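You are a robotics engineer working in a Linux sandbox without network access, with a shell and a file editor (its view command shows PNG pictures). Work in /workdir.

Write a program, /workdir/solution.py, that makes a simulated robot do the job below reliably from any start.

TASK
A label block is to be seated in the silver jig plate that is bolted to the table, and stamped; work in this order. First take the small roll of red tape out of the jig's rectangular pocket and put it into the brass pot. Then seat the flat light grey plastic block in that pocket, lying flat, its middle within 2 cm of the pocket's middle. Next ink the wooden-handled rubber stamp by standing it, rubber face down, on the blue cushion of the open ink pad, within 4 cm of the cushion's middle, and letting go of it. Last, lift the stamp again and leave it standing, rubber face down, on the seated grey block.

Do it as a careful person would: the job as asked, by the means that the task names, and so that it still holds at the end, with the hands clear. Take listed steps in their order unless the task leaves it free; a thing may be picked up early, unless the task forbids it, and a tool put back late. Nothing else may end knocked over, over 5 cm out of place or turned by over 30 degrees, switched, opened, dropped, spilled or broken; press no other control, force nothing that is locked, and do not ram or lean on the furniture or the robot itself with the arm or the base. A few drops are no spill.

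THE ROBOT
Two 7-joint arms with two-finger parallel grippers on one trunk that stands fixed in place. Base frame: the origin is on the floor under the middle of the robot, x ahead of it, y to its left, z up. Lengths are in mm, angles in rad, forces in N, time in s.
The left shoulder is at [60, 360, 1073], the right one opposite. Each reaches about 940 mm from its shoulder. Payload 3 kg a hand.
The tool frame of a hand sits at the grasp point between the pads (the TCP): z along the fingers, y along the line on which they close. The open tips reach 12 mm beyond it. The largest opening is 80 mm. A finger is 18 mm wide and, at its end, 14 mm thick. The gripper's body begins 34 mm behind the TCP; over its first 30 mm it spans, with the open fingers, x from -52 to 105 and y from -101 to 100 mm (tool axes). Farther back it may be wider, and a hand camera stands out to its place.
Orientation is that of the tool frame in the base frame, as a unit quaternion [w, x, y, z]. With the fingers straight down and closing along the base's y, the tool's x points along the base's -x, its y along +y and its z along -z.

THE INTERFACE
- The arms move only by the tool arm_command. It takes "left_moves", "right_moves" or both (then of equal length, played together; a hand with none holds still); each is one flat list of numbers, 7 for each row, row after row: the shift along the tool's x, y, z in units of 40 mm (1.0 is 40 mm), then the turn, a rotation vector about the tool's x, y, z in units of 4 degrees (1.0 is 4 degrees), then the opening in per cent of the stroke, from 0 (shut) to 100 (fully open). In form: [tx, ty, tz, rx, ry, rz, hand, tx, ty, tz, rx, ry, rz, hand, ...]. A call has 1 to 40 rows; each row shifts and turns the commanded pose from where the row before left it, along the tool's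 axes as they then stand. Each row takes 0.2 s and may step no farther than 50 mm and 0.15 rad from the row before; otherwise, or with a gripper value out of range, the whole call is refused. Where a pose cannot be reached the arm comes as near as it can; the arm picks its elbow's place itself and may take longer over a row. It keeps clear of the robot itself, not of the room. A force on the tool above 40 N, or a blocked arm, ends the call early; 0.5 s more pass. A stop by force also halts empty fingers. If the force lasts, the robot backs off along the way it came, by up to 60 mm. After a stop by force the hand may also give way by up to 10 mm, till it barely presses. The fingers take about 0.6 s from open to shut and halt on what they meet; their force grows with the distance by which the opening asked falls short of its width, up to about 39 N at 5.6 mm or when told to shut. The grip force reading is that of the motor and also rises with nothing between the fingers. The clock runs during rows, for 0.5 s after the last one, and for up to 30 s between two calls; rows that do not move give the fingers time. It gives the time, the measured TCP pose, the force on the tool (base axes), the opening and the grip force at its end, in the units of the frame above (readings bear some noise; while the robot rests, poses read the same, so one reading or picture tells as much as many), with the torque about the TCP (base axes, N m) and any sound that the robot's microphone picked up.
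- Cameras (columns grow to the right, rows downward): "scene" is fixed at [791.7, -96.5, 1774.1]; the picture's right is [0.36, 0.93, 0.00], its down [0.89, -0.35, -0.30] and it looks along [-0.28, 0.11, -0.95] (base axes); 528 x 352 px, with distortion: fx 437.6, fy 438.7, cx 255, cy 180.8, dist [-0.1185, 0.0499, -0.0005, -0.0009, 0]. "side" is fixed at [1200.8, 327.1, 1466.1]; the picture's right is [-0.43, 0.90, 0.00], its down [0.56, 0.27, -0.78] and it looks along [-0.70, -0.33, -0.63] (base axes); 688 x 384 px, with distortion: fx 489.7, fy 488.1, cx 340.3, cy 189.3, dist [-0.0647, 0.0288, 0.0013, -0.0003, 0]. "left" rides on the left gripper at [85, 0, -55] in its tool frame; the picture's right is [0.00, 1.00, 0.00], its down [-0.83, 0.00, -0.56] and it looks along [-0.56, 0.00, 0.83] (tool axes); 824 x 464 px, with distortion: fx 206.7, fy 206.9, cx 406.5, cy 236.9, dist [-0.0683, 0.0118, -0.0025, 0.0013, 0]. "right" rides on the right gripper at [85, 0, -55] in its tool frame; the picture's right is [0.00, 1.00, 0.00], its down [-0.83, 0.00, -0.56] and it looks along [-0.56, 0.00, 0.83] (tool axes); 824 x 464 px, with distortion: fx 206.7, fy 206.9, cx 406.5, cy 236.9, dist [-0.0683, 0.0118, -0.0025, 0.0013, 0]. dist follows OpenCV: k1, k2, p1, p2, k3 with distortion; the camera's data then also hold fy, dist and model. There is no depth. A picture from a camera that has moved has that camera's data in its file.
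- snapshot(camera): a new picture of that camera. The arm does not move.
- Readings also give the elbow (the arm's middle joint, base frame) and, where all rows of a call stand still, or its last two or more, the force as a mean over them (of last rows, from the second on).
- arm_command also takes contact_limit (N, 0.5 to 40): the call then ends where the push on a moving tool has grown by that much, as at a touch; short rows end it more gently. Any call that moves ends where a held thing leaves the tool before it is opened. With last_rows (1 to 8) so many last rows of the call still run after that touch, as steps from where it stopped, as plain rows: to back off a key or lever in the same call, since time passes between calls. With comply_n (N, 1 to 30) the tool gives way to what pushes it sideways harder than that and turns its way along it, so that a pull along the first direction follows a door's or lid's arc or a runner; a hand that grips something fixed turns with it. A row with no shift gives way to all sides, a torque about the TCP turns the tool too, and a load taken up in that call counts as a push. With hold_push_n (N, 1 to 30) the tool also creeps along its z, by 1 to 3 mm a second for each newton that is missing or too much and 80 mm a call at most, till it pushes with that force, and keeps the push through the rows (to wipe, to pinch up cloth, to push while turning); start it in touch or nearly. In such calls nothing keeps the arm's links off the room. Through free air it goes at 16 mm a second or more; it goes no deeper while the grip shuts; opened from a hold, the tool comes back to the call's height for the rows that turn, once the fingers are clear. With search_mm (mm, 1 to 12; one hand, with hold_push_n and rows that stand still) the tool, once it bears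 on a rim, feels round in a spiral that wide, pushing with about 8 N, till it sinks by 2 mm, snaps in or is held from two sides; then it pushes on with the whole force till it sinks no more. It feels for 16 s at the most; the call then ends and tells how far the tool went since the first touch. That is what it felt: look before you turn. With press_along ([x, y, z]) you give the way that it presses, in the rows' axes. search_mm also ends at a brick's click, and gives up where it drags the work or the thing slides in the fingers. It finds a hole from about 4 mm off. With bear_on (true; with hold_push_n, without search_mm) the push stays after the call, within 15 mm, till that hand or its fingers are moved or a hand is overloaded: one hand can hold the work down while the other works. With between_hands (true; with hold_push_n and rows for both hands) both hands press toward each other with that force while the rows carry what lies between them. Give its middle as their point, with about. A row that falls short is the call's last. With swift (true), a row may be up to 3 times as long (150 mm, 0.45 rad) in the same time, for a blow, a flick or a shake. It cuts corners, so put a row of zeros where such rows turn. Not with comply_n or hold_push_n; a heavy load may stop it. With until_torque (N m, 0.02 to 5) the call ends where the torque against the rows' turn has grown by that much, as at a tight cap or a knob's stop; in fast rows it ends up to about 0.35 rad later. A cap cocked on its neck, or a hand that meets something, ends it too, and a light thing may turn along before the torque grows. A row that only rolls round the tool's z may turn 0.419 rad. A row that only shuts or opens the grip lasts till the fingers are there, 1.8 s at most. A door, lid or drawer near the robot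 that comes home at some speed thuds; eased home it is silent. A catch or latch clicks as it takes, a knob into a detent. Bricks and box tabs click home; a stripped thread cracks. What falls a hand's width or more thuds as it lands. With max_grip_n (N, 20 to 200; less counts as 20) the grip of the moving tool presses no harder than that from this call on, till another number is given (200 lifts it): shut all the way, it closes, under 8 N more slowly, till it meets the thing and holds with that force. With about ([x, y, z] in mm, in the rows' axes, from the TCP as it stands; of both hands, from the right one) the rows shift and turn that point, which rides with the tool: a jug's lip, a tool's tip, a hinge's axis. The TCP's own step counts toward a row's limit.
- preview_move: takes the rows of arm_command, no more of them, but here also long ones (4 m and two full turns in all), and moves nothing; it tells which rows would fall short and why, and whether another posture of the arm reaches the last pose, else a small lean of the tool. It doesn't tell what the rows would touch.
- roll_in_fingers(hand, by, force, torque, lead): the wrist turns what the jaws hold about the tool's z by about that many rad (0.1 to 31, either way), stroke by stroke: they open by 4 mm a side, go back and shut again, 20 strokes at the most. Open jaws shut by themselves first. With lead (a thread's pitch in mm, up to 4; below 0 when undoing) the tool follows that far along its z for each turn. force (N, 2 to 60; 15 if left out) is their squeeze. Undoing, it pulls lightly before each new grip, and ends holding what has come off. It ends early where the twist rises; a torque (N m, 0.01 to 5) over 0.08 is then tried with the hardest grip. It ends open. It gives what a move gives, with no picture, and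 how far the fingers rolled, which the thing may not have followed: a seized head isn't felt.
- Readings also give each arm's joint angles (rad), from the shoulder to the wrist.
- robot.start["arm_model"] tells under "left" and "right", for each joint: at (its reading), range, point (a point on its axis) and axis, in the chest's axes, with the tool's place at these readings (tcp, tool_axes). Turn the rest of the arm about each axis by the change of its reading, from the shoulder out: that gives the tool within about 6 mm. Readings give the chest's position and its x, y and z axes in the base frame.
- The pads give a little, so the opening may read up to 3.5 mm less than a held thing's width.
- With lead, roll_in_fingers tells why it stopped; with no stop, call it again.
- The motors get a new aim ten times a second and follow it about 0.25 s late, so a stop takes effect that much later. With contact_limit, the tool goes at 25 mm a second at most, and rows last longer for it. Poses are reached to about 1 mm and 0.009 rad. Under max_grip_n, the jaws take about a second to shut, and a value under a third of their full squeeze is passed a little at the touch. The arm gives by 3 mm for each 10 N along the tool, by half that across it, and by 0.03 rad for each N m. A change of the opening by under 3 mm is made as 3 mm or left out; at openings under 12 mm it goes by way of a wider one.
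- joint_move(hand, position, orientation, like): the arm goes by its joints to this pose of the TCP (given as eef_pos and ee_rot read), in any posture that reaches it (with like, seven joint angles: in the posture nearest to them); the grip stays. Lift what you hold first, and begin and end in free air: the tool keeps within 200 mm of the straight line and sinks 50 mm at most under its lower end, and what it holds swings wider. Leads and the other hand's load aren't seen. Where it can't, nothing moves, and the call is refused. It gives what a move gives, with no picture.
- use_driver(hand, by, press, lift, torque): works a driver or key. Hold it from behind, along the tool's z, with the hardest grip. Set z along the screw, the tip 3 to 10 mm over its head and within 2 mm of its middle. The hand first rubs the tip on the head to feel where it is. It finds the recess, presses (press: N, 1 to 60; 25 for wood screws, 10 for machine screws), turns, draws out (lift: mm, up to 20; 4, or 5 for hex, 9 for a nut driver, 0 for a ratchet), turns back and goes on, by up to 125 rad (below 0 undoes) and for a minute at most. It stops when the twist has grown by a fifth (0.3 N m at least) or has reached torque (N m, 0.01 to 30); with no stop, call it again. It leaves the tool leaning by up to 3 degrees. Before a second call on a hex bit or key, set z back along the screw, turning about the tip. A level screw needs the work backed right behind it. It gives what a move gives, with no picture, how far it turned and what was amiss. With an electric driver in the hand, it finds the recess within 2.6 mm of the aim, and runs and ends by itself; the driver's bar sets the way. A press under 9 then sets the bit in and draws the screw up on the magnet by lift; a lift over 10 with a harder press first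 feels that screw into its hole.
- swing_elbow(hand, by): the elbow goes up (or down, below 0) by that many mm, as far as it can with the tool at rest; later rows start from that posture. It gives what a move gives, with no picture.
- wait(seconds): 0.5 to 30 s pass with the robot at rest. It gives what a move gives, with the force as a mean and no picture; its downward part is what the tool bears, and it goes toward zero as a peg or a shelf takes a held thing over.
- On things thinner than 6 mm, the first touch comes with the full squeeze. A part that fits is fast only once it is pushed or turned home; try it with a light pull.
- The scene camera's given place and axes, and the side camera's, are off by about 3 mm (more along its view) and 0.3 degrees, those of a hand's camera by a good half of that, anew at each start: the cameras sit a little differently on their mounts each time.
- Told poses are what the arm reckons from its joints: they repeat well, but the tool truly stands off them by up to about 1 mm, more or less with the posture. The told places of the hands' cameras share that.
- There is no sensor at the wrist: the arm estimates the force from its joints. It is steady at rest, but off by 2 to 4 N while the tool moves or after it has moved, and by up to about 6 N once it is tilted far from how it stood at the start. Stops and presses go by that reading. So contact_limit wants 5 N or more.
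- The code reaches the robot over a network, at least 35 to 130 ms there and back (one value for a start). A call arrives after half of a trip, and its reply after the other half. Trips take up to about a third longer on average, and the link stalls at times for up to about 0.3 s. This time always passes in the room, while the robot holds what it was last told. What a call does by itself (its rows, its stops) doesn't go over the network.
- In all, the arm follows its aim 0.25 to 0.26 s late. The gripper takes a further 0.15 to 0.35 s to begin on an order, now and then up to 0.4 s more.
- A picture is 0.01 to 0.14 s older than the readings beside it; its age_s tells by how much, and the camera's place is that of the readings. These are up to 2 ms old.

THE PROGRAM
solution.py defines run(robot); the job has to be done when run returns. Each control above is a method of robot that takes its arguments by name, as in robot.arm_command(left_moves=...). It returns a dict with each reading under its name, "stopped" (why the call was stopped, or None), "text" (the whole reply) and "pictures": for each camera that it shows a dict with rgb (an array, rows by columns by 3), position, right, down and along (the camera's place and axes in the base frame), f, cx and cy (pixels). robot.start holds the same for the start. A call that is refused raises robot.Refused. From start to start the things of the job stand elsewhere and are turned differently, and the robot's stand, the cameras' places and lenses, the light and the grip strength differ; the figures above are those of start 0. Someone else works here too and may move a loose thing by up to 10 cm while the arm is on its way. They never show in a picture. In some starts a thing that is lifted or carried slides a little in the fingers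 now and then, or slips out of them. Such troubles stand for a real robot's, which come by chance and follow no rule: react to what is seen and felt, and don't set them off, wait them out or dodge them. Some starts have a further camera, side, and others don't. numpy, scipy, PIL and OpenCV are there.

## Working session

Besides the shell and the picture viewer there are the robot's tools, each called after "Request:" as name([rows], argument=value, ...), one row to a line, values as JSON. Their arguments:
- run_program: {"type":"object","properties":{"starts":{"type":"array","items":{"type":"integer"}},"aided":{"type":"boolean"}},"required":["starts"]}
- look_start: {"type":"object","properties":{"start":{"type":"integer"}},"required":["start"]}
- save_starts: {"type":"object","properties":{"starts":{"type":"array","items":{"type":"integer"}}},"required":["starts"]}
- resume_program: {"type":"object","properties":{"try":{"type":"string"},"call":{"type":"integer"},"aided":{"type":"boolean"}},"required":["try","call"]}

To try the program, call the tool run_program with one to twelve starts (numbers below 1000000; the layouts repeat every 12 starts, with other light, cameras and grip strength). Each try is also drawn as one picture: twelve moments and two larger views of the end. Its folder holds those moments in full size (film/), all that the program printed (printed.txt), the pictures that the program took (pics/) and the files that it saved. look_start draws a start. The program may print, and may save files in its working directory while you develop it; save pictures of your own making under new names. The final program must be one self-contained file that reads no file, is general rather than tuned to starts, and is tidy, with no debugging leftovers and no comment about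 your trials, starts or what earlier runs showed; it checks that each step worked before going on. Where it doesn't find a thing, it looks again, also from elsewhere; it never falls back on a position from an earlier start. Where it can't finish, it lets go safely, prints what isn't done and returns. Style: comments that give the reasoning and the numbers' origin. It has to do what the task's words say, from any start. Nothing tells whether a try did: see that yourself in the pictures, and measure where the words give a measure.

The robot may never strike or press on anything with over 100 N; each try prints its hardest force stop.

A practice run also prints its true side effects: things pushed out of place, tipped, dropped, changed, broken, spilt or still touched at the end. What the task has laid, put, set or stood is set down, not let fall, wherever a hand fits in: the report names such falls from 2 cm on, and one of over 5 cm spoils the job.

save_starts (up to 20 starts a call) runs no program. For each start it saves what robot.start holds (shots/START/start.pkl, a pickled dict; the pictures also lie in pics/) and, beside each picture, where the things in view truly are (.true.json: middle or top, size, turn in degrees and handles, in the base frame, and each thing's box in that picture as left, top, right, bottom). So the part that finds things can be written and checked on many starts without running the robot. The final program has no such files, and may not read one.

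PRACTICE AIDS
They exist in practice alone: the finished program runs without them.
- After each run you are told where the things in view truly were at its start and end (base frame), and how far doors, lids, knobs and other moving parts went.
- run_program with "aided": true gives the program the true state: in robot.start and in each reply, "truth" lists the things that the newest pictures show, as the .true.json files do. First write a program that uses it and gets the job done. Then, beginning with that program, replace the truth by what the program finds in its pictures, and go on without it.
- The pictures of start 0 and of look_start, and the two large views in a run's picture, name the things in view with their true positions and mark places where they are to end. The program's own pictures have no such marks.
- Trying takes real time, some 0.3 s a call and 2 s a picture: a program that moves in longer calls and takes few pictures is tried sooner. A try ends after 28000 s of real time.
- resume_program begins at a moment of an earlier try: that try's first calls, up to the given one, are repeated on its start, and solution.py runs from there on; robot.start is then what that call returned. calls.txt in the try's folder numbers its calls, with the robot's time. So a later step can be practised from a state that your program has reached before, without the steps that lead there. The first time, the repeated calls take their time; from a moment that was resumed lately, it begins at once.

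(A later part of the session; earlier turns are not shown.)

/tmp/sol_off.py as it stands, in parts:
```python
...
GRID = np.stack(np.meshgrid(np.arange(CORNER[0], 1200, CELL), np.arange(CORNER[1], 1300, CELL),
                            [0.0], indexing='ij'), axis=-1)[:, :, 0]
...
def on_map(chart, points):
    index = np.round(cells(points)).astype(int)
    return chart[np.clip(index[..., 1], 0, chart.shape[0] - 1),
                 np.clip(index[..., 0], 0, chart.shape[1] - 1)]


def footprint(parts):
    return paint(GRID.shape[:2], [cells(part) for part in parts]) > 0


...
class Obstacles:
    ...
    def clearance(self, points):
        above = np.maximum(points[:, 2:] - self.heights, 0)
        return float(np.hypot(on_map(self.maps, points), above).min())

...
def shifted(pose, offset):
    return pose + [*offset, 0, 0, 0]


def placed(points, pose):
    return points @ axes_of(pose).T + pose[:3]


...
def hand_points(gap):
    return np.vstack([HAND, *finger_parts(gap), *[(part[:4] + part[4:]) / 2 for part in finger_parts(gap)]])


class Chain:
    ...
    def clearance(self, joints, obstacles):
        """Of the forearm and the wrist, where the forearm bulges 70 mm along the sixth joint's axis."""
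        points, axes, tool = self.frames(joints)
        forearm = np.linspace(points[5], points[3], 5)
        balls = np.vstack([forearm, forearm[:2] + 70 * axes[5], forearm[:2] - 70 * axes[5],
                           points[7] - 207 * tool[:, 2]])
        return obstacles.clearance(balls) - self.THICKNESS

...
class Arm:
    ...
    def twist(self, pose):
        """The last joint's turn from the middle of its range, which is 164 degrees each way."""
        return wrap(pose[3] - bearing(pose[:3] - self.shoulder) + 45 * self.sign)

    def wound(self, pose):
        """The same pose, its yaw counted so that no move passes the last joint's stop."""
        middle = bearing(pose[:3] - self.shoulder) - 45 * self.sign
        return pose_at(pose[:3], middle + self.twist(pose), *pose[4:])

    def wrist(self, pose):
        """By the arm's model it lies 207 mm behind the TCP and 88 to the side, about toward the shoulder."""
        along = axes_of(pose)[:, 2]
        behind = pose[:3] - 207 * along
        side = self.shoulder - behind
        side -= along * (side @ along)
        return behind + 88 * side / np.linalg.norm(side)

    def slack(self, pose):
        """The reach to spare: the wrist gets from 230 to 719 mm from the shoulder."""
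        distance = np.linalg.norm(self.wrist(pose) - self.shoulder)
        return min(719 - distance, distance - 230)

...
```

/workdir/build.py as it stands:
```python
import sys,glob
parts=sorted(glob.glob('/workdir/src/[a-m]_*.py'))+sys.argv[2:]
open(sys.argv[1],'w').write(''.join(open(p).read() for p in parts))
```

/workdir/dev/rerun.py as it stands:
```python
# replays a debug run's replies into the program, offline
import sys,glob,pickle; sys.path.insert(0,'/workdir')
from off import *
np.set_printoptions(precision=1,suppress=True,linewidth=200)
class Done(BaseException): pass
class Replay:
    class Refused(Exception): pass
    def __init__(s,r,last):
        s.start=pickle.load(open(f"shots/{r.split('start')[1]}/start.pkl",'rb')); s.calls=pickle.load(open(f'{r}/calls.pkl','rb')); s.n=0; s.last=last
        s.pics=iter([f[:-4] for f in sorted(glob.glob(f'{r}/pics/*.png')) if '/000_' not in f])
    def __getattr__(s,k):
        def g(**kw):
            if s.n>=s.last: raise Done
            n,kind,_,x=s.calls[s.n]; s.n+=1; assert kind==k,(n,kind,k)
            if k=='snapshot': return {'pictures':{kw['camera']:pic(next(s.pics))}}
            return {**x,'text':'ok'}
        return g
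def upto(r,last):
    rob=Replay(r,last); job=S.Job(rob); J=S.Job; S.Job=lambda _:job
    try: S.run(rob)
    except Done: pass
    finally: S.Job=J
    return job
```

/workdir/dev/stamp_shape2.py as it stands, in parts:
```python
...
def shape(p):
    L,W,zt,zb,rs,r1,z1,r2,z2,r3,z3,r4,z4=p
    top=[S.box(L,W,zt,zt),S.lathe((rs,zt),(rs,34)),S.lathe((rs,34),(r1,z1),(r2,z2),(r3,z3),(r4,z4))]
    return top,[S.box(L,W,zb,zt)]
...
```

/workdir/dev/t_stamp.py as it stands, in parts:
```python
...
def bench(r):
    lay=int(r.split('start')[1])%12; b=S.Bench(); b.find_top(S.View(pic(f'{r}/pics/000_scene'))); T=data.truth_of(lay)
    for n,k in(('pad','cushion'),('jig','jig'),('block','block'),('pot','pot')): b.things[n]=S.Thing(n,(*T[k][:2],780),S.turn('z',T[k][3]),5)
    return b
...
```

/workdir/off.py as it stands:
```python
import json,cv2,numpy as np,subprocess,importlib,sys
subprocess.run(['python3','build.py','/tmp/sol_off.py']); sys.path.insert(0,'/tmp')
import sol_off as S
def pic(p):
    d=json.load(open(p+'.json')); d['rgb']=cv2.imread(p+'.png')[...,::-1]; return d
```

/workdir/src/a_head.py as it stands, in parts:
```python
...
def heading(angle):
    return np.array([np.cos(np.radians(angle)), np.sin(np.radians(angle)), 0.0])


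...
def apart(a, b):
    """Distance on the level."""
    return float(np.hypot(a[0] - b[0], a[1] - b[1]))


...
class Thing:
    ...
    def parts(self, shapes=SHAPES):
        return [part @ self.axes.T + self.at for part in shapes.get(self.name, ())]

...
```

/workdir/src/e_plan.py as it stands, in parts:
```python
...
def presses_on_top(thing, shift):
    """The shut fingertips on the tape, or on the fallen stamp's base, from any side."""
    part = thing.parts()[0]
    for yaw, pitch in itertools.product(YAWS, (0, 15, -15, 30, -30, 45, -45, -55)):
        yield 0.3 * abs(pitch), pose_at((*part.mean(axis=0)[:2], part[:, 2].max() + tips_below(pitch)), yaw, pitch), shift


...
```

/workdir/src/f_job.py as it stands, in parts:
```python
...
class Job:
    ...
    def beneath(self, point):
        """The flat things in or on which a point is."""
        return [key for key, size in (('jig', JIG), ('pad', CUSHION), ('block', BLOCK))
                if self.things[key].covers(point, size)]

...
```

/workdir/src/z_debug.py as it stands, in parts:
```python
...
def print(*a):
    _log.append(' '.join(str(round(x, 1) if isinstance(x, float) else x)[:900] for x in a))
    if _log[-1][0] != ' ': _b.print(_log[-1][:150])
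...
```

```bash
cd /workdir; sed -n 331,660p src/f_job.py
```

```text
    # -- the block

    def ways_to_lay(self, rest, forwards):
        """(cost, hand, poses, rest) for laying the block to rest there, the fingers pointing one of these ways.

        A slope of 45 degrees lets it down most gently; the wrist's stop or the bench may ask for more.
        """
        obstacles = self.bench.obstacles(but=['block'], with_top=True)
        for arm, side, forward, slope in itertools.product(self.arms, (1, -1), forwards, (45, 54, 62)):
            hand = Scoop(arm, side, forward, slope)
            # The pocket is 4 mm wider than the block: its far edge goes down 3.5 mm from the wall.
            poses = hand.laying(rest.at - 1.5 * hand.forward)
            if (arm.slack(poses[0]) > 0 and min(obstacles.clearance(placed(HAND, pose)) for pose in poses) > 5
                    and arm.posture_for(poses, obstacles)):
                yield (abs(forward - forwards[0]) / 6 + slope - 45 + 10 * (side != arm.sign)
                       + max(40 - arm.slack(poses[0]), 0)), hand, poses, rest

    def ways_for_block(self, edge):
        """Lists of ways to lay the block, the best first.  It goes into the pocket, from before the jig or from
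        behind it; failing that, to a bare place by the edge, 30 mm in, from which it can be taken anew."""
        block, inward = self.things['block'], self.bench.inward
        forward = inward + wrap(self.things['jig'].yaw + 90 - inward, 180)
        ways = list(self.ways_to_lay(self.pocket(block), (forward, forward + 180)))
        yield ways
        obstacles = self.bench.obstacles(but=['block'])
        for goal in edge[::4]:
            rest = Thing('block', goal.at + (Scoop.OVERHANG + 30) * heading(inward), goal.axes, 15.0)
            if (obstacles.clearance(np.vstack(goal.parts() + rest.parts())) > 20
                    and next(self.ways_to_take([(0.0, goal, goal)], ways), None)):
                yield list(self.ways_to_lay(rest, [inward]))

    def slides_to(self, goal, obstacles):
        """The first leg of a free way for the block: straight, or else along the edge first.  Or None."""
        block, left = self.things['block'], heading(self.bench.inward + 90)
        corner = Thing('block', block.at + left * ((goal.at - block.at) @ left), goal.axes)
        face = SHAPES['block'][0] * (1, 1, 0)

        def room(start, end):
            return [obstacles.clearance(face @ turn('z', start.yaw + share * wrap(end.yaw - start.yaw)).T
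                                        + (start.at + share * (end.at - start.at)) * (1, 1, 0))
                    for share in np.linspace(0, 1, 9)]

        for legs in ([block, goal], [block, corner, goal]):
            rooms = [value for start, end in zip(legs, legs[1:]) for value in room(start, end)]
            if rooms[-1] > 0 and min(rooms) >= min(rooms[0], 10) - CELL - 0.5:  # no tighter than it lies now
                return max(12 - rooms[-1], 0) + 10 * len(legs), legs[1]
        return None

    def ways_to_take(self, stations, ways):
        """Of the stations (cost, the block overhanging, its next pose on the way there) and the ways to lay
        it, the pairs that one arm can join, the best first: (next pose, hand, poses to lay it, rest)."""
        bench, options = self.bench, []
        obstacles, all_round = bench.obstacles(but=['block']), bench.all_round()
        for (price, goal, leg), (cost, hand, laying, rest) in itertools.product(stations, ways):
            taking = Scoop(hand.arm, hand.side, bench.inward, 25).taking(goal.at)
            slack = min(hand.arm.slack(pose) for pose in taking)
            if slack > 15 and obstacles.clearance(placed(hand_points(40), taking[4])) > obstacles.margin:
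                failures = sum(apart(taking[0], pose) < 40 for pose in hand.arm.shunned)
                total = price + cost + 0.2 * max(80 - slack, 0) + 60 * failures
                options.append((total, taking, leg, hand, laying, rest))
        return ((leg, hand, laying, rest) for _, taking, leg, hand, laying, rest in sorted(options, key=cost_of)[:60]
                if hand.arm.posture_for(taking + laying, all_round))

    def station(self):
        """Choose where on the front edge the block is to overhang; gives the best of `ways_to_take`."""
        bench, block = self.bench, self.things['block']
        obstacles, inward = bench.obstacles(but=['block']), heading(bench.inward)
        axes = turn('z', block.yaw + wrap(bench.inward + 90 - block.yaw, 180))
        foot = block.at + inward * (BLOCK[1] / 2 - Scoop.OVERHANG - bench.from_edge(block.at))
        edge = [Thing('block', (*(foot + offset * axes[:, 0])[:2], TABLE), axes) for offset in range(-600, 610, 10)]
        edge = [goal for goal in edge if on_map(bench.inside, goal.at + 100 * inward) > 65]  # not over either end
        legs = [(goal, self.slides_to(goal, obstacles)) for goal in edge]
        stations = [(leg[0] + 0.1 * apart(goal.at, foot), goal, leg[1]) for goal, leg in legs if leg]
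        for ways in self.ways_for_block(edge):
            for way in self.ways_to_take(stations, ways):
                return way
        raise Setback('the block has no free way to the edge')

    def plan_press(self, goal, spot, angles=range(0, 360, 30)):
        """Both fingertips on the block about a spot, so that they can go on with it to a goal."""
        block, obstacles = self.things['block'], self.bench.obstacles(but=['block', 'jig'])
        options = []
        for cost, pose, gap in presses_on(block, spot, angles):
            change = hand_for(in_hand(block, pose), goal.at, goal.axes) - pose
            change[3] = wrap(change[3])
            if min(obstacles.clearance(placed(hand_points(gap), pose + share * change))
                   for share in np.linspace(0, 1, 6)) > obstacles.margin:
                options.append((cost, pose, (gap, change)))
        return self.choose(options, 40, ['block', 'jig'], lift=HOVER, then=lambda pose, note: [pose + note[1]])

    def probe(self, *aim):
        """Bring the fingertips down to where the block's top is thought to be, and 5 mm lower.
        Gives the arm, its pose for the block at the goal, and whether it has touched."""
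        needed = [] if self.block_on_jig() else ['block']
        arm, pose, (gap, change) = self.hover_over(lambda: self.plan_press(*aim), *needed)
        arm.set_gap(gap)
        arm.move(shifted(pose, 25 * UP))
        return arm, pose + change, arm.feel(shifted(pose, (min(change[2], 0) - 5) * UP))

    def press(self, *aim):
        arm, end, touched = self.probe(*aim)
        if not touched:
            del self.things['block']
            raise Setback('the fingers did not meet the block')
        return arm, end

    def rub(self, arm, *poses):
        """From a touch, go through the poses on the level and lift off.  Aiming 2.5 mm lower makes the
        arm press with about 7 N; the pads hold the block better than the bench or the jig does, so it
        goes along.  A stop by force only cuts this short, since the block is checked afterwards."""
        level = [pose_at((*pose[:2], arm.pose[2] - 2.5), *pose[3:]) for pose in (arm.pose, *poses)]
        stopped = arm.send(arm.rows(level, 5.0, 3.0))
        if stopped and 'blocked' in stopped:
            arm.fail(poses[-1], stopped)
        arm.move(shifted(arm.pose, 30 * UP), step=15.0)

    def slide(self, goal):
        """Draw the block toward a goal, pressing on the half that stays on the bench."""
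        block, spot = self.things['block'], (0.0, 8 * np.sign(goal.axes[:, 1] @ heading(self.bench.inward)))
        for _ in range(2):
            try:
                self.plan_press(goal, spot)
                break
            except Setback:  # no one hand gets all the way, so half of it will do
                goal = Thing('block', (block.at + goal.at) / 2, turn('z', wrap(block.yaw - goal.yaw) / 2) @ goal.axes)
        arm, end = self.press(goal, spot)
        # Till the fingers were on it someone may have moved it, and from there it could go over the edge.
        # So it has to be seen in its place under the hand, or to have been there at the touch before too.
        block = self.things['block']
        if self.bench.block_in_place(arm.view()) or self.touched and apart(self.touched.at, block.at) < 6:
            self.rub(arm, end)
            self.things['block'], self.touched = Thing('block', goal.at, goal.axes, doubt=15.0), None
        else:
            arm.move(shifted(arm.pose, 30 * UP), step=15.0)
            self.touched = block

    def bring_block_to_edge(self):
        """The block is as wide as the hand opens and too flat to take from above,
        so it is drawn over the bench's edge to be taken by its faces."""
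        bench = self.bench
        for _ in range(8):
            block = self.things['block']
            above = block.at + max(30 - bench.from_edge(block.at), 0) * heading(bench.inward)
            view = self.look(self.view_from_above(above), 'block')
            block = self.things['block']
            if apart(block.at, above) > 40:  # it has been moved, and is seen aslant
                continue
            if not bench.fit_edge(view, block.at, 200.0, 25.0) and bench.from_edge(block.at) < 60:
                raise Setback('the edge of the bench is not in sight')
            goal, *way = self.station()
            if (abs(bench.from_edge(block.at) + Scoop.OVERHANG - BLOCK[1] / 2) < 3
                    and apart(goal.at, block.at) < 12 and abs(wrap(goal.yaw - block.yaw)) < 3):
                return way
            self.slide(goal)
        raise Setback('the block does not follow the fingers')

    def scoop(self, arm, side, laying):
        """Take the overhanging block by its faces.  The fingers slope by 25 degrees, which keeps
        the wrist above the bench; the lower one tips the block up to that slope before they shut."""
        block = self.things['block']
        hand = Scoop(arm, side, self.bench.inward + wrap(block.yaw + 90 - self.bench.inward, 180), 25)
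        above, beside, before, under, grip, away = taking = hand.taking(block.at)
        arm.set_gap(40.0)
        self.travel(arm, taking + laying)
        arm.preview([beside, before, under, grip, away])
        arm.move(beside, before, step=20.0)
        taken = not arm.feel(under, 8.0) and not arm.feel(grip, 10.0)
        if taken:
            arm.set_gap(0.0)
            taken = abs(arm.gap - BLOCK[2]) < 4
        if not taken:
            arm.set_gap(40.0)
            if arm.pose[2] > under[2] + 8:  # let the block down first
                arm.move(under, step=8.0)
            arm.move(before, beside, above, step=8.0)
            raise Setback('the fingers did not get hold of the block')
        arm.held = Thing('block', (0, BLOCK[2] / 2, TIP - Scoop.BITE + BLOCK[1] / 2), turn('x', 90))
        arm.move(away, step=10.0)

    def lay(self, arm, poses):
        _, down, *arc, out, away = poses
        self.travel(arm, poses)
        arm.feel(shifted(down, -5 * UP))
        arm.held = None
        arm.set_gap(48.0)
        for pose in arc:
            arm.feel(pose)
        arm.move(shifted(arm.pose, (out - arc[-1])[:3]), step=4.0)
        arm.move(away, step=20.0)

    def fetch_block(self):
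        if not self.jig_is_sure():
            self.look(self.view_from_above(self.things['jig'].at), 'jig')
        hand, laying, rest = self.bring_block_to_edge()
        self.scoop(hand.arm, hand.side, laying)
        try:
            self.lay(hand.arm, laying)
        finally:
            if not hand.arm.held:  # laid or slipped: it counts as there till it is seen or felt not to be
                self.things['block'] = rest

    def pocket(self, block):
        """The block's pose when seated."""
        jig = self.things['jig']
        return Thing('block', jig.at + POCKET[2] * UP, turn('z', block.yaw + wrap(jig.yaw - block.yaw, 180)), 15.0)

    def settle_block(self):
        """Feel whether the block has sunk into the pocket; if not, see where it lies and slide it there.

        The fingertips stand near opposite corners of the pocket.  While an edge of the block is
        on the rim, one of them is 3 to 5 mm higher; a touch tells the height to 1 mm.
        """
        corners = (0.0, 0.0), (60, 120, 240, 300)
        for _ in range(3):
            goal = self.things['block'] = self.pocket(self.things['block'])
            arm, end, _ = self.probe(goal, *corners)
            self.seated = abs(arm.pose[2] - end[2]) < 1.8
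            arm.move(shifted(arm.pose, 30 * UP), step=15.0)
            if self.seated:
                return
            self.things['block'] = self.bench.find_on_jig(self.view_from_above(goal.at).view())
            goal = self.pocket(self.things['block'])
            arm, end = self.press(goal, *corners)
            # To the pocket and round about it, by the picture's error; once it has sunk, the fingers pass over it.
            self.rub(arm, *[end + [*goal.axes @ (x, y, 0), twist, 0, 0] for x, y, twist in (
                (0, 0, 0), (0, 3, 0), (3, 3, 1.5), (3, -3, -1.5), (-3, -3, 1.5), (-3, 3, -1.5), (0, 0, 0))])
        raise Setback('the block does not sink into the pocket')

    # -- the whole

    def stands_on(self, base, size):
        """Whether the stamp stands there with its rubber, 32 mm wide, inside the edges."""
        stamp, base = self.things.get('stamp'), self.things.get(base)
        return bool(stamp and base and stamp.upright and base.covers(stamp.at, size, -14))

    def still_to_do(self):
        steps = (('putting the tape into the pot', self.bench.tape_in_pot()),
                 ('seating the block in the jig', self.seated),
                 ('inking the stamp', self.inked),
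                 ('standing the stamp on the block', self.seated and self.stands_on('block', BLOCK)))
        return [name for name, done in steps if not done]

    def step(self):
        """Do the next thing that is still to do."""
        things = self.things
        if not self.bench.tape_in_pot():
            self.transfer('tape', 'pot', lambda held: places_in_pot(held, things['pot']))
        elif not self.block_on_jig():
            self.fetch_block()
        elif not self.seated:
            self.settle_block()
        elif not self.inked:
            self.transfer('stamp', 'pad', lambda held: places_on_face(held, things['pad'], CUSHION))
            self.inked = self.stands_on('pad', CUSHION)
        else:
            self.transfer('stamp', 'block', lambda held: places_on_face(held, things['block'], BLOCK))

    def put_away(self, arm):
        """Set down what a hand still holds: the block where it came from, the others on a bare place."""
        name = arm.held.name
        if name == 'block':
            hand = Scoop(arm, 1 if arm.pose[5] < 0 else -1, self.bench.inward, 45)
            self.lay(arm, hand.laying(self.things['block'].at + Scoop.OVERHANG * hand.forward))
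        elif name == 'tape':
            stands = self.stands_for_tape(self.spots_toward(name, arm.pose, arm.pose))
            self.set_down(arm, lambda held: places_on_edge(held, stands), [])
        else:
            spots = self.spots_toward(name, arm.pose, arm.pose)
            self.set_down(arm, lambda held: places_on_bench(held, spots), [])

    def back_off(self):
        """After a setback: set down what is still held, lift the hand clear and open it."""
        arm = self.busy
        if not arm:
            return
        for _ in range(2):
            if arm.held:
                with contextlib.suppress(Setback):
                    self.put_away(arm)
        if arm.held:  # no plan is left: straight down till it rests on something
            arm.send(arm.rows([pose_at((*arm.pose[:2], TABLE), *arm.pose[3:])], 4.0, 2.0), contact_limit=6.0)
            arm.held = None
            arm.set_gap(min(arm.gap + 15, STROKE))
        along = axes_of(arm.pose)[:, 2]
        out = shifted(arm.pose, -25 * along * (along[2] > -0.8))  # fingers that lie low may be under something
        arm.send(arm.rows([out, shifted(out, 60 * UP)], 15.0, 7.0))
        arm.set_gap(STROKE)


def run(robot):
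    job, unsure, stuck = Job(robot), True, 0
    for _ in range(60):  # the job has about seven steps; the rest is for setbacks
        try:
            if unsure:
                job.back_off()
                if not job.charted:
                    job.begin()
                job.survey()
                if not job.still_to_do():
                    break
            job.step()
            stuck = 0
            unsure = not job.still_to_do()  # the end is checked on a fresh look, with the hands away
        except Exception as setback:  # whatever went wrong, the hand must not be left where it is
            print(f'A setback: {setback}.')
            unsure, stuck = True, 0 if isinstance(setback, Slip) else stuck + 1
            if stuck == 10:
                break
        job.bench.margin = MARGIN if stuck < 2 else TIGHT
    if job.still_to_do():
        with contextlib.suppress(Setback):
            job.back_off()
    with contextlib.suppress(Setback):
        job.retire()
    left = job.still_to_do()
    print(f'Not done: {"; ".join(left)}.' if left else 'All done.')
```

```bash
cd /workdir; cat > /tmp/t1.py <<'E'
import sys,time; sys.path.insert(0,'/workdir/dev')
from rerun import *
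import numpy as np
S.print=lambda *a:None
j=upto('runs/041_start3008',216)
th=j.things['stamp']; print(th.at,th.axes)
for k,t in j.things.items(): print(k,t.at.round(),round(t.yaw))
name='stamp'
but=[name,*j.beneath(th.at)]
obstacles,points=j.bench.obstacles(but),np.vstack(th.parts())
print('margin',j.bench.margin,'clear',obstacles.clearance(points))
middle=points.mean(axis=0)
for a in S.YAWS:
    sh=60*S.heading(a)
    rooms=[round(obstacles.clearance(points+s*sh)) for s in np.linspace(0,1,5)]
    opts=list(S.presses_on_top(th,sh))
    hr=[[obstacles.clearance(S.placed(S.hand_points(0),o[1])+s*sh) for s in np.linspace(0,1,5)] for o in opts]
    print(a,rooms,round(S.on_map(j.bench.inside,middle+sh)),np.max(np.min(hr,axis=1)).round())
for arm in j.arms:
    print(arm.side,S.apart(arm.shoulder,middle))
    opts=list(S.presses_on_top(th,np.zeros(3)))
    for c,p,n in opts:
        p=arm.wound(p)
        sl=min(arm.slack(p),arm.slack(S.shifted(p,60*S.UP)))
        if sl>5 and abs(arm.twist(p))<152:
            w=arm.wrist(p)
            print(p[3:].round(),round(sl),round(obstacles.clearance(S.placed(S.hand_points(0),p))),round(obstacles.clearance(w[None])-80),round(w[2]-860))
import cv2
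im=np.zeros(S.GRID.shape[:2]+(3,),np.uint8)
im[j.bench.top]=(60,60,120)
for i,(h,m) in enumerate(j.bench.fixtures[:4]): im[m==0]=(80+40*i,)*3
for k,t in j.things.items(): im[S.footprint(t.parts())]=(0,200,255) if k=='stamp' else (0,160,0)
cv2.imwrite('/tmp/m.png',cv2.resize(im[180:320,150:380],None,fx=5,fy=5,interpolation=0))
E
python3 /tmp/t1.py 2>&1 | tail -120; ls runs/041_start3008/pics | tail -8
```

```text
[15. 45.  0.] 156 0 32 77
[30.  0.  0.] 67 0 82 172
[30. 15.  0.] 100 0 74 152
[ 30. -15.   0.] 27 0 56 183
[30. 30.  0.] 125 0 50 124
[30. 45.  0.] 140 0 27 93
[45.  0.  0.] 67 0 82 172
[45. 15.  0.] 90 0 78 157
[ 45. -15.   0.] 39 0 57 179
[45. 30.  0.] 106 0 55 134
[ 45. -30.   0.] 7 0 32 171
[45. 45.  0.] 115 0 30 106
[60.  0.  0.] 67 0 82 172
[60. 15.  0.] 77 0 83 163
[ 60. -15.   0.] 52 0 61 174
[60. 30.  0.] 83 0 65 145
[ 60. -30.   0.] 33 0 35 163
[60. 45.  0.] 82 0 38 118
[ 60. -45.   0.] 11 0 3 138
[75.  0.  0.] 67 0 82 172
[75. 15.  0.] 64 0 89 169
[ 75. -15.   0.] 65 0 64 168
[75. 30.  0.] 57 0 74 154
[ 75. -30.   0.] 59 0 47 153
[75. 45.  0.] 45 0 49 129
[ 75. -45.   0.] 49 0 18 127
[ 75. -55.   0.] 40 0 -2 104
[90.  0.  0.] 67 0 82 172
[90. 15.  0.] 50 0 91 174
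[ 90. -15.   0.] 79 0 71 162
[90. 30.  0.] 30 0 84 164
[ 90. -30.   0.] 85 0 60 144
[90. 45.  0.] 7 0 61 139
[ 90. -45.   0.] 86 0 46 117
[ 90. -55.   0.] 83 0 38 94
[-210.    0.    0.] 67 0 82 172
[-210.   15.    0.] 12 0 69 189
[-210.  -15.    0.] 113 0 80 145
[-210.  -30.    0.] 147 0 60 105
[-210.  -45.    0.] 163 0 48 59
[-210.  -55.    0.] 165 0 32 31
[-195.    0.    0.] 67 0 82 172
[-195.   15.    0.] 11 0 64 189
[-195.  -15.    0.] 115 0 75 144
[-195.  -30.    0.] 149 0 52 103
[-195.  -45.    0.] 165 0 41 52
[-195.  -55.    0.] 163 0 17 14
[-180.    0.    0.] 67 0 82 172
[-180.   15.    0.] 13 0 59 188
[-180.  -15.    0.] 113 0 73 145
[-180.  -30.    0.] 146 0 49 106
[-180.  -45.    0.] 163 0 39 61
[-180.  -55.    0.] 165 0 32 34
[-165.    0.    0.] 67 0 82 172
[-165.   15.    0.] 18 0 58 186
[-165.  -15.    0.] 108 0 72 148
[-165.  -30.    0.] 138 0 49 114
[-165.  -45.    0.] 156 0 32 77
[-165.  -55.    0.] 161 0 31 57
[-150.    0.    0.] 67 0 82 172
[-150.   15.    0.] 27 0 56 183
[-150.  -15.    0.] 100 0 74 152
[-150.  -30.    0.] 125 1 50 124
[-150.  -45.    0.] 140 0 27 93
[-150.  -55.    0.] 145 0 16 73
[-135.    0.    0.] 67 0 82 172
[-135.   15.    0.] 39 0 57 179
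[-135.  -15.    0.] 90 0 78 157
[-135.   30.    0.] 7 0 32 171
[-135.  -30.    0.] 106 0 55 134
[-135.  -45.    0.] 115 0 30 106
[-135.  -55.    0.] 117 0 14 85
[-120.    0.    0.] 67 0 82 172
[-120.   15.    0.] 52 0 61 174
[-120.  -15.    0.] 77 0 83 163
[-120.   30.    0.] 33 0 35 163
[-120.  -30.    0.] 83 0 65 145
[-120.   45.    0.] 11 0 3 138
[-120.  -45.    0.] 82 0 38 118
[-120.  -55.    0.] 79 0 18 95
[-105.    0.    0.] 67 0 82 172
[-105.   15.    0.] 65 0 64 168
[-105.  -15.    0.] 64 0 89 169
[-105.   30.    0.] 59 0 47 153
[-105.  -30.    0.] 57 0 74 154
[-105.   45.    0.] 49 0 18 127
[-105.  -45.    0.] 45 0 49 129
[-105.  -55.    0.] 36 0 29 105
[-90.   0.   0.] 67 0 82 172
[-90.  15.   0.] 79 0 71 162
[-90. -15.   0.] 50 0 91 174
[-90.  30.   0.] 85 0 60 144
[-90. -30.   0.] 30 0 84 164
[-90.  45.   0.] 86 0 46 117
[-90. -45.   0.] 7 0 61 139
[-75.   0.   0.] 67 0 82 172
[-75.  15.   0.] 91 0 79 157
[-75. -15.   0.] 37 0 88 179
[-75.  30.   0.] 108 0 80 133
[-75.  45.   0.] 118 0 80 105
[-60.   0.   0.] 67 0 82 172
[-60.  15.   0.] 101 0 85 151
[-60. -15.   0.] 26 0 81 183
[-60.  30.   0.] 126 0 87 123
[-60.  45.   0.] 142 0 75 91
[-45.   0.   0.] 67 0 82 172
[-45.  15.   0.] 109 0 86 147
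[-45. -15.   0.] 18 0 76 187
[-45.  30.   0.] 139 0 73 113
[-45.  45.   0.] 157 0 59 75
[-30.   0.   0.] 67 0 82 172
[-30.  15.   0.] 113 0 80 145
[-30. -15.   0.] 12 0 69 189
[-30.  30.   0.] 147 0 60 105
[-30.  45.   0.] 163 0 48 59
[-15.   0.   0.] 67 0 82 172
[-15.  15.   0.] 115 0 75 144
[-15. -15.   0.] 11 0 64 189
[-15.  30.   0.] 149 0 52 103
[-15.  45.   0.] 165 0 41 52
262_scene.json
262_scene.png
263_scene.json
263_scene.png
264_scene.json
264_scene.png
265_scene.json
265_scene.png
```

```bash
cd /workdir; python3 /tmp/t1.py 2>&1 | head -40; grep -n "" runs/041_start3008/log.txt | tail -60 | cut -c1-220 | head -40
```

```text
[764.6 164.7 796.5] [[ 0.6  0.   0.8]
 [ 0.8 -0.  -0.6]
 [ 0.   1.  -0. ]]
pad [693. 217. 780.] 30
jig [ 659. -251.  780.] 90
pot [670.  99. 780.] 0
tape [670.  99. 815.] 0
stamp [765. 165. 797.] 50
block [ 659. -251.  790.] 90
margin 9.0 clear 17.984500885009766
0 [18, 7, 0, 0, 0] 315 0.0
15 [18, 7, 0, 0, 0] 315 0.0
30 [18, 5, 0, 0, 0] 310 0.0
45 [18, 5, 0, 0, 0] 300 0.0
60 [18, 5, 0, 0, 0] 285 0.0
75 [18, 7, 0, 0, 0] 270 0.0
90 [18, 11, 5, 0, 0] 255 0.0
105 [18, 11, 14, 7, 0] 240 0.0
120 [18, 18, 10, 7, 0] 225 1.0
135 [18, 21, 7, 0, 0] 215 0.0
150 [18, 21, 7, 0, 0] 205 0.0
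165 [18, 21, 14, 0, 0] 200 0.0
180 [18, 25, 18, 7, 0] 195 0.0
195 [18, 27, 14, 0, 0] 200 0.0
210 [18, 27, 14, 0, 0] 205 0.0
225 [18, 29, 16, 5, 0] 215 0.0
240 [18, 29, 20, 10, 5] 225 0.0
255 [18, 28, 25, 25, 20] 240 0.0
270 [18, 28, 35, 35, 36] 255 0.0
285 [18, 25, 29, 29, 35] 270 0.0
300 [18, 21, 20, 18, 22] 285 1.0
315 [18, 18, 14, 7, 10] 300 0.0
330 [18, 14, 5, 0, 0] 310 0.0
345 [18, 11, 5, 0, 0] 315 0.0
right 890.8791456325656
[ 0. 45.  0.] 13 0 10 80
[15. 45.  0.] 24 0 -2 65
[30. 30.  0.] 9 0 25 103
[30. 45.  0.] 27 0 -8 53
[45. 30.  0.] 8 0 27 104
89:    touch [182] short by [ 0.1  0.1 10.7]
90:      true stamp [701. 228. 833.] yaw 30 tilt 0  [185]
91:    see[185] | stamp e[ 1.4 -0.4] 26.8d ±5
92:  > transfer [185] t=310 stamp block
93:      hop right off 0
94:    see[192] | stamp e[-0.3  1.1] -3.2d ±5
95:      hop left off 0
96:    see[197] | stamp e[0.3 0.4] -2.1d ±5
97:  > pick [198] t=338 left [701.3 228.4 854.  -45.   45.    0. ]
98:  > set_down [202] t=346 left
99:      STOP 204 stopped in row 7 (left hand): the held thing left the tool; the commanded pose is now the measured one
100:A setback: the stamp slipped out of the fingers.
101:  > survey [206] t=352
102:      hop left off 0
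103:      true tape [668.  97. 815.] yaw 28 tilt 90  [211]
104:      true pot [670.  98. 820.] yaw -91 tilt 0  [211]
105:      true stamp [796. 142. 796.] yaw 49 tilt 89  [211]
106:    see[211] | stamp e[-6.3  0.1] -81.0d ±13
107:  > transfer [211] t=358 stamp block
108:      hop left off 3
109:    see[216] | stamp e[-1.5 -2.3] 1.1d ±6 LYING
110:A setback: no hand can take the stamp on.
111:  > survey [218] t=373
112:    see[221]
113:  > transfer [221] t=379 stamp block
114:A setback: no hand can take the stamp on.
115:  > survey [221] t=379
116:    see[222]
117:  > transfer [222] t=379 stamp block
118:A setback: no hand can take the stamp on.
119:  > survey [222] t=379
120:    see[223]
121:  > transfer [223] t=379 stamp block
122:A setback: no hand can take the stamp on.
123:  > survey [223] t=379
124:    see[224]
125:  > transfer [224] t=379 stamp block
126:A setback: no hand can take the stamp on.
127:  > survey [224] t=379
128:    see[225]
```

View /tmp/m.png

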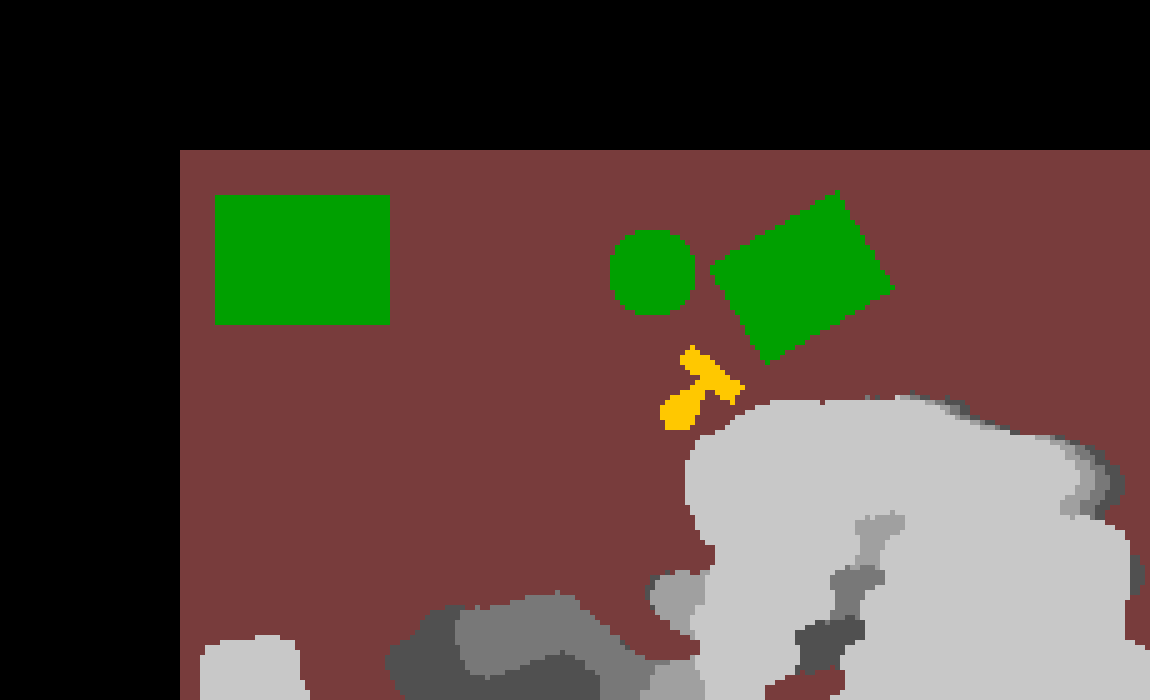

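View /workdir/runs/041_start3008/pics/265_scene.png

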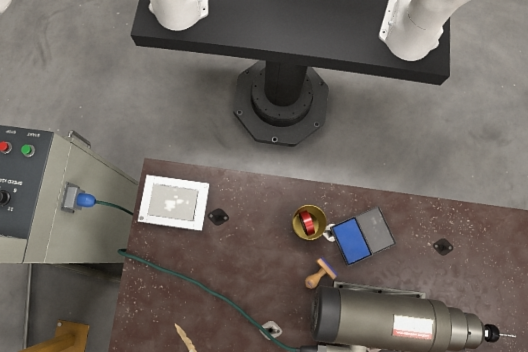

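```bash
cd /workdir; ls runs | wc -l; for f in runs/*/log.txt; do if grep -q "slipped out" $f; then echo "$f: $(grep 'slipped out' $f | sed 's/.*: the //; s/ slipped.*//' | tr '\n' ' ') | $(grep -A8 'stamp slipped out' $f | grep 'true stamp' | head -2 | sed 's/ *true stamp//' | tr '\n' ' ') | $(grep -E 'All done|Not done' $f)"; fi; done 2>/dev/null | cut -c1-200; cat mc.sh; cat t_plan.py
```

```text
153
runs/012_start2/log.txt: tape  |  | 
runs/020_start10/log.txt:     raise Setback(f'the {name} tape  |  | 
runs/021_start10/log.txt: Trying again, since the tape  |  | All done.
runs/021_start8/log.txt: Trying again, since the tape  |  | Not done: putting the tape into the pot; seating the block in the jig; inking the stamp; standing the stamp on the block.
runs/022_start17/log.txt: stamp  |  [ 446. -382.  819.] yaw 39 tilt 0  [157]  | All done.
runs/022_start20/log.txt: stamp  |  [841.  11. 819.] yaw 4 tilt 0  [118]  | All done.
runs/025_start14/log.txt: stamp  |  [639. 126. 796.] yaw -110 tilt 89  [135]  | All done.
runs/025_start24/log.txt: tape  |  | All done.
runs/025_start25/log.txt: tape tape block  |  | All done.
runs/025_start32/log.txt: tape  |  | All done.
runs/027_start0/log.txt: tape  |  | All done.
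runs/027_start10/log.txt: tape tape  |  | All done.
runs/028_start43/log.txt: tape tape  |  | All done.
runs/029_start48/log.txt: tape  |  | All done.
runs/029_start53/log.txt: stamp stamp  |  [ 449. -362.  819.] yaw 32 tilt 0  [140]  [ 483. -395.  796.] yaw 45 tilt 89  [155]  | All done.
runs/031_start1002/log.txt: tape tape tape tape  |  | All done.
runs/040_start3041/log.txt: stamp  |  [ 534. -400.  796.] yaw 86 tilt 89  [127]  | All done.
runs/041_start3008/log.txt: block stamp  |  [796. 142. 796.] yaw 49 tilt 89  [211]  | Not done: standing the stamp on the block.
runs/041_start3010/log.txt: tape  |  | All done.
#!/bin/bash
# mc.sh "seedsA" "seedsB"
A=""; for s in $1; do for l in 0 1 2 3 4 5 6 7 8 9 10 11; do A="$A $l:$s"; done; done
B=""; for s in $2; do for l in 0 1 2 3 4 5 6 7 8 9 10 11; do B="$B $l:$s"; done; done
export OMP_NUM_THREADS=1 OPENBLAS_NUM_THREADS=1
python3 t_plan.py $A > /tmp/pa.txt 2>&1 & sleep 3; python3 t_plan.py $B > /tmp/pb.txt 2>&1; wait
grep -c . /tmp/pa.txt /tmp/pb.txt; grep -h -v "trouble 0" /tmp/pa.txt /tmp/pb.txt | cut -c1-260
# dry run of the planner: kinematics only, beliefs are the truth.  t_plan.py layout[:seed] ...
import sys,time; sys.path.insert(0,'/workdir')
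from off import *; import data
from scipy.spatial.transform import Rotation as R
np.set_printoptions(precision=0,suppress=True,linewidth=200)
HOOK=None; LOG=[]; VERB='-v' in sys.argv
def say(*a):
    LOG.append(' '.join(str(x) for x in a))
class Fake:
    class Refused(Exception): pass
    def __init__(s,st): s.start=dict(st); s.r=dict(st); s.ch={k:S.Chain(st,k) for k in('left','right')}; s.hops=0; s.rows=0; s.low=99
    def put(s,side,q):
        P,_,T=s.ch[side].frames(q); x,y,z,w=R.from_matrix(T).as_quat()
        s.r={**s.r,side+'_joint angles':q,side+'_eef_pos':P[7],side+'_ee_rot':[w,x,y,z],'stopped':None}
        if s.job.bench.fixtures: s.low=min(s.low,s.ch[side].clearance(q,s.ob))
    def joint_move(s,hand,position,orientation,like):
        s.hops+=1; s.put(hand,np.array(like)); return s.r
    def preview_move(s,**k): return {'text':'ok'}
    def arm_command(s,**k):
        side='left' if 'left_moves' in k else 'right'; ch=s.ch[side]; q=np.array(s.r[side+'_joint angles'])
        P,_,T=ch.frames(q); p=P[7]; s.r={**s.r,'stopped':None}
        if s.job.bench.fixtures: s.ob=s.job.bench.obstacles(but=['tape','stamp'],with_top=True)
        for row in np.reshape(k[side+'_moves'],(-1,7)):
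            assert np.linalg.norm(row[:3])*40<=50 and np.radians(np.linalg.norm(row[3:6])*4)<=0.15,row
            s.rows+=1; p=p+T@row[:3]*40; T=T@R.from_rotvec(row[3:6]*4,degrees=True).as_matrix()
            q2=ch.solve(q,S.pose_of(p,T))
            if q2 is None or (q2<ch.low).any() or (q2>ch.high).any(): say('   FELL SHORT',side,p,None if q2 is None else np.degrees(q2)); break
            q=q2; s.put(side,q)
        s.r={**s.r,side+'_finger_gap':row[6]*0.8 if row[6]>0 else s.width}
        return s.r
def dry(layout,seed):
    CL=[]; LOG.clear(); st=data.start(layout); f=Fake(st); f.width=12
    job=S.Job(f); f.job=job; b=job.bench
    views=[S.View(st['pictures'][k],S.colour_cast(st['pictures'][k])) for k in('scene','right','left')]
    b.find_top(views[0],views[1:]); T=data.truth_of(layout)
    b.inward=T['jig'][3]+90; b.edge=b.edge+S.heading(b.inward)*(b.from_edge(T['jig'][:3])-110)
    for n,k,z in(('pad','cushion',780),('jig','jig',780),('block','block',780),('pot','pot',780),('tape','tape',799.5),('stamp','stamp',780)):
        b.things[n]=S.Thing(n,(*T[k][:2],z),S.turn('z',T[k][3]),5)
    job.scene=lambda:None; job.charted=True
    for job.busy in job.arms: job.retire()
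    ref=f'dev/begin/{layout}'
    import os
    if os.path.exists(ref+'_scene.png'):
        views=[S.View(pic(ref+'_'+k)) for k in('scene','right','left')]; e,i=b.edge,b.inward; b.find_top(views[0],views[1:]); b.edge,b.inward=e,i
    b.chart_fixtures(views,[a.shoulder for a in job.arms])
    if seed>=300:
        U=data.truth_of(seed-300); Rz=S.turn('z',T['jig'][3]-U['jig'][3])
        for n,k in(('pad','cushion'),('block','block'),('pot','pot'),('tape','tape'),('stamp','stamp')):
            at=Rz@(np.array(U[k][:3])-U['jig'][:3])+T['jig'][:3]; at[2]=b.things[n].at[2]
            b.things[n]=S.Thing(n,at,Rz@S.turn('z',U[k][3]),5)
        say('mixed',{n:t.at[:2] for n,t in b.things.items()})
    elif seed>=100:
        rng=np.random.default_rng(seed*12+layout); T=b.things
        if seed<200:
            n='tape'; ends=(T['jig'].at,T['pot'].at); job.still_to_do=lambda:['tape']*(not b.tape_in_pot())
        else:
            n='stamp'; job.inked=bool(rng.integers(2)); ends=(T['pad'].at,T['jig'].at if job.inked else T['stamp'].at); job.seated=True
            T['tape']=S.Thing('tape',T['pot'].at+35*S.UP,S.turn('x',90),5); T['block']=job.pocket(T['block'])
        ob=b.obstacles(but=[n])
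        for _ in range(500):
            at=ends[0]+rng.uniform(0,1)*(ends[1]-ends[0])+rng.uniform(0,70)*S.heading(rng.uniform(0,360))
            ax=S.turn('z',rng.uniform(0,360))@([np.eye(3),S.turn('x',90)][seed%2] if n=='tape' else [np.eye(3),S.turn('x',91),S.turn('x',91),S.turn('y',109)][seed%4])
            at[2]=780-min((np.vstack(S.SHAPES[n])@ax.T)[:,2].min(),0)
            new=S.Thing(n,at,ax,5); pts=S.GRID[S.footprint(new.parts())]+780*S.UP
            if ob.clearance(pts)>0 and S.on_map(b.inside,at)>35: T[n]=new; say('put',n,at,'upright' if new.upright else 'lying',ob.clearance(pts)); break
    elif seed:
        rng=np.random.default_rng(seed*12+layout); n=['tape','block','stamp','pot','pad'][seed%5]; th=b.things[n]
        ob=b.obstacles(but=[n])
        for _ in range(300):
            at=th.at+rng.uniform(50,100)*S.heading(rng.uniform(0,360)); at[2]=789.5 if n=='tape' else 780
            new=S.Thing(n,at,S.turn('z',rng.uniform(-25,25))@th.axes,5); pts=S.GRID[S.footprint(new.parts())]+780*S.UP
            if ob.clearance(pts)>5 and S.on_map(b.inside,at)>35: b.things[n]=new; say('moved',n,th.at,at); break
    b.update=lambda *a,**k:[]; b.find_on_jig=lambda v:b.things["block"]; b.fit_edge=lambda *a:True; b.block_in_place=lambda v:True
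    for a in job.arms: a.view=lambda:None; a.calibrate=lambda:None; a.check_hold=lambda v:None
    def feel(arm,pose,force=6.):
        who=sys._getframe(1).f_code.co_name; touch=who in('set_down','probe') or (who=='lay' and arm.held)
        arm.move(S.shifted(pose,(11.5 if who=='set_down' else 5.5)*S.UP*bool(touch)),step=20.)
        if who in('pick','set_down','probe'): CL.append(round(S.Obstacles(b.fixtures,0).clearance(S.placed(S.HAND,arm.pose))))
        return bool(touch)
    S.Arm.feel=feel
    def wrapm(name):
        g=getattr(job,name)
        def h(*a):
            if name=='pick': f.width=S.grip_width(a[2]); say(' pick',a[2].name,a[0].side,a[1])
            if name=='scoop': f.width=12; say(' scoop',a[0].side,a[1],b.things['block'].at)
            if name=='lay': say(' lay',a[1][1],np.degrees(a[0].joints))
            r=g(*a)
            if name=='lay': say('   end',np.degrees(a[0].joints))
            if name=='draw_out': say(' pick','draw',r.side,r.pose,b.things[a[0]].at)
            if name=='press': say(' press',r[0].side,r[0].pose,'->',r[1][:4])
            if name=='set_down': say('  down',a[2],a[0].pose)
            return r
        setattr(job,name,h)
    for n in('pick','set_down','scoop','lay','press','draw_out'): wrapm(n)
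    if HOOK: HOOK(job,f)
    S.print=say; J=S.Job; S.Job=lambda r:job; t0=time.process_time()
    try: S.run(f)
    finally: S.Job=J
    bad=[l for l in LOG if 'setback' in l or 'SHORT' in l]
    picks=''.join(l.split()[1][0]+l.split()[2][0].upper()+' ' for l in LOG if l.startswith(' pick'))
    print(f"{layout}:{seed} {LOG[-1][:40]} {picks} press {sum(l.startswith(' press') for l in LOG)} hops {f.hops} rows {f.rows} link {f.low:.0f} fix {min(CL+[999])} cpu {time.process_time()-t0:.0f} trouble {len(bad)}",LOG[0] if seed else '',*[l[:110] for l in dict.fromkeys(bad)][:2],flush=True)
    if VERB: print('\n'.join(list(dict.fromkeys(LOG))[:40]))
for a in sys.argv[1:]*(__name__=='__main__'):
    if a[0]!='-': l,_,s=a.partition(':'); dry(int(l),int(s or 0))
```

```bash
cd /workdir; sed -i "s/touch=who in('set_down','probe')/touch=who in('set_down','probe','draw_out')/" t_plan.py; cat off.py | head -20; timeout 570 ./mc.sh "201 203" "202 101"; grep -c "dL\|dR" /tmp/pa.txt /tmp/pb.txt; grep -h "dL\|dR" /tmp/pa.txt /tmp/pb.txt | cut -c1-200
```

```text
import json,cv2,numpy as np,subprocess,importlib,sys
subprocess.run(['python3','build.py','/tmp/sol_off.py']); sys.path.insert(0,'/tmp')
import sol_off as S
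def pic(p):
    d=json.load(open(p+'.json')); d['rgb']=cv2.imread(p+'.png')[...,::-1]; return d
/tmp/pa.txt:24
/tmp/pb.txt:24
3:201 Not done: inking the stamp; standing the  press 0 hops 0 rows 46 link 99 fix 999 cpu 11 trouble 10 put stamp [716. 159. 797.] lying 10.0 A setback: no hand gets to the stamp.
/tmp/pa.txt:3
/tmp/pb.txt:1
0:203 All done. dL sL  press 0 hops 2 rows 179 link 34 fix 75 cpu 2 trouble 0 put stamp [680.  51. 815.] lying 15.984498977661133
8:203 All done. dL sR sR sL  press 0 hops 3 rows 379 link 76 fix 30 cpu 7 trouble 0 put stamp [821.  55. 815.] lying 76.89148712158203
10:203 All done. dL sL sL sL sL  press 0 hops 4 rows 357 link 40 fix 21 cpu 12 trouble 0 put stamp [851. 119. 815.] lying 17.984500885009766
0:101 All done. dL tL  press 0 hops 0 rows 173 link 99 fix 61 cpu 3 trouble 0 put tape [664.  73. 811.] lying 5.0
```

```bash
cd /workdir; cp -r src dev/src_v6_draw; rm -rf /tmp/v5; mkdir /tmp/v5; cp dev/src_v5/* src/; python3 t_plan.py 3:201 0:203 8:203 10:203 0:101 | cut -c1-220; cp dev/src_v6_draw/* src/
```

```text
Traceback (most recent call last):
  File "/workdir/t_plan.py", line 104, in <module>
    if a[0]!='-': l,_,s=a.partition(':'); dry(int(l),int(s or 0))
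                                          ~~~^^^^^^^^^^^^^^^^^^^^
  File "/workdir/t_plan.py", line 94, in dry
    for n in('pick','set_down','scoop','lay','press','draw_out'): wrapm(n)
                                                                  ~~~~~^^^
  File "/workdir/t_plan.py", line 82, in wrapm
    g=getattr(job,name)
AttributeError: 'Job' object has no attribute 'draw_out'
```

```bash
cd /workdir; sed -i "s/    for n in('pick','set_down','scoop','lay','press','draw_out'): wrapm(n)/    for n in('pick','set_down','scoop','lay','press','draw_out'):\n        if hasattr(job,n): wrapm(n)/" t_plan.py; cp dev/src_v5/* src/; python3 t_plan.py 3:201 0:203 8:203 10:203 0:101 | cut -c1-220; cp dev/src_v6_draw/* src/
```

```text
3:201 Not done: inking the stamp; standing the  press 0 hops 0 rows 46 link 99 fix 999 cpu 7 trouble 10 put stamp [716. 159. 797.] lying 10.0 A setback: no hand can take the stamp on.
0:203 Not done: standing the stamp on the bloc  press 0 hops 0 rows 40 link 99 fix 999 cpu 7 trouble 10 put stamp [680.  51. 815.] lying 15.984498977661133 A setback: no hand can take the stamp on.
8:203 Not done: inking the stamp; standing the  press 0 hops 0 rows 42 link 99 fix 999 cpu 7 trouble 10 put stamp [821.  55. 815.] lying 76.89148712158203 A setback: no hand can take the stamp on.
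10:203 All done. sL sL sL  press 0 hops 1 rows 242 link 24 fix 10 cpu 8 trouble 2 put stamp [851. 119. 815.] lying 17.984500885009766 A setback: no hand can take the stamp on.
0:101 Not done: tape.  press 0 hops 0 rows 40 link 99 fix 999 cpu 14 trouble 10 put tape [664.  73. 811.] lying 5.0 A setback: no hand can take the tape on.
```

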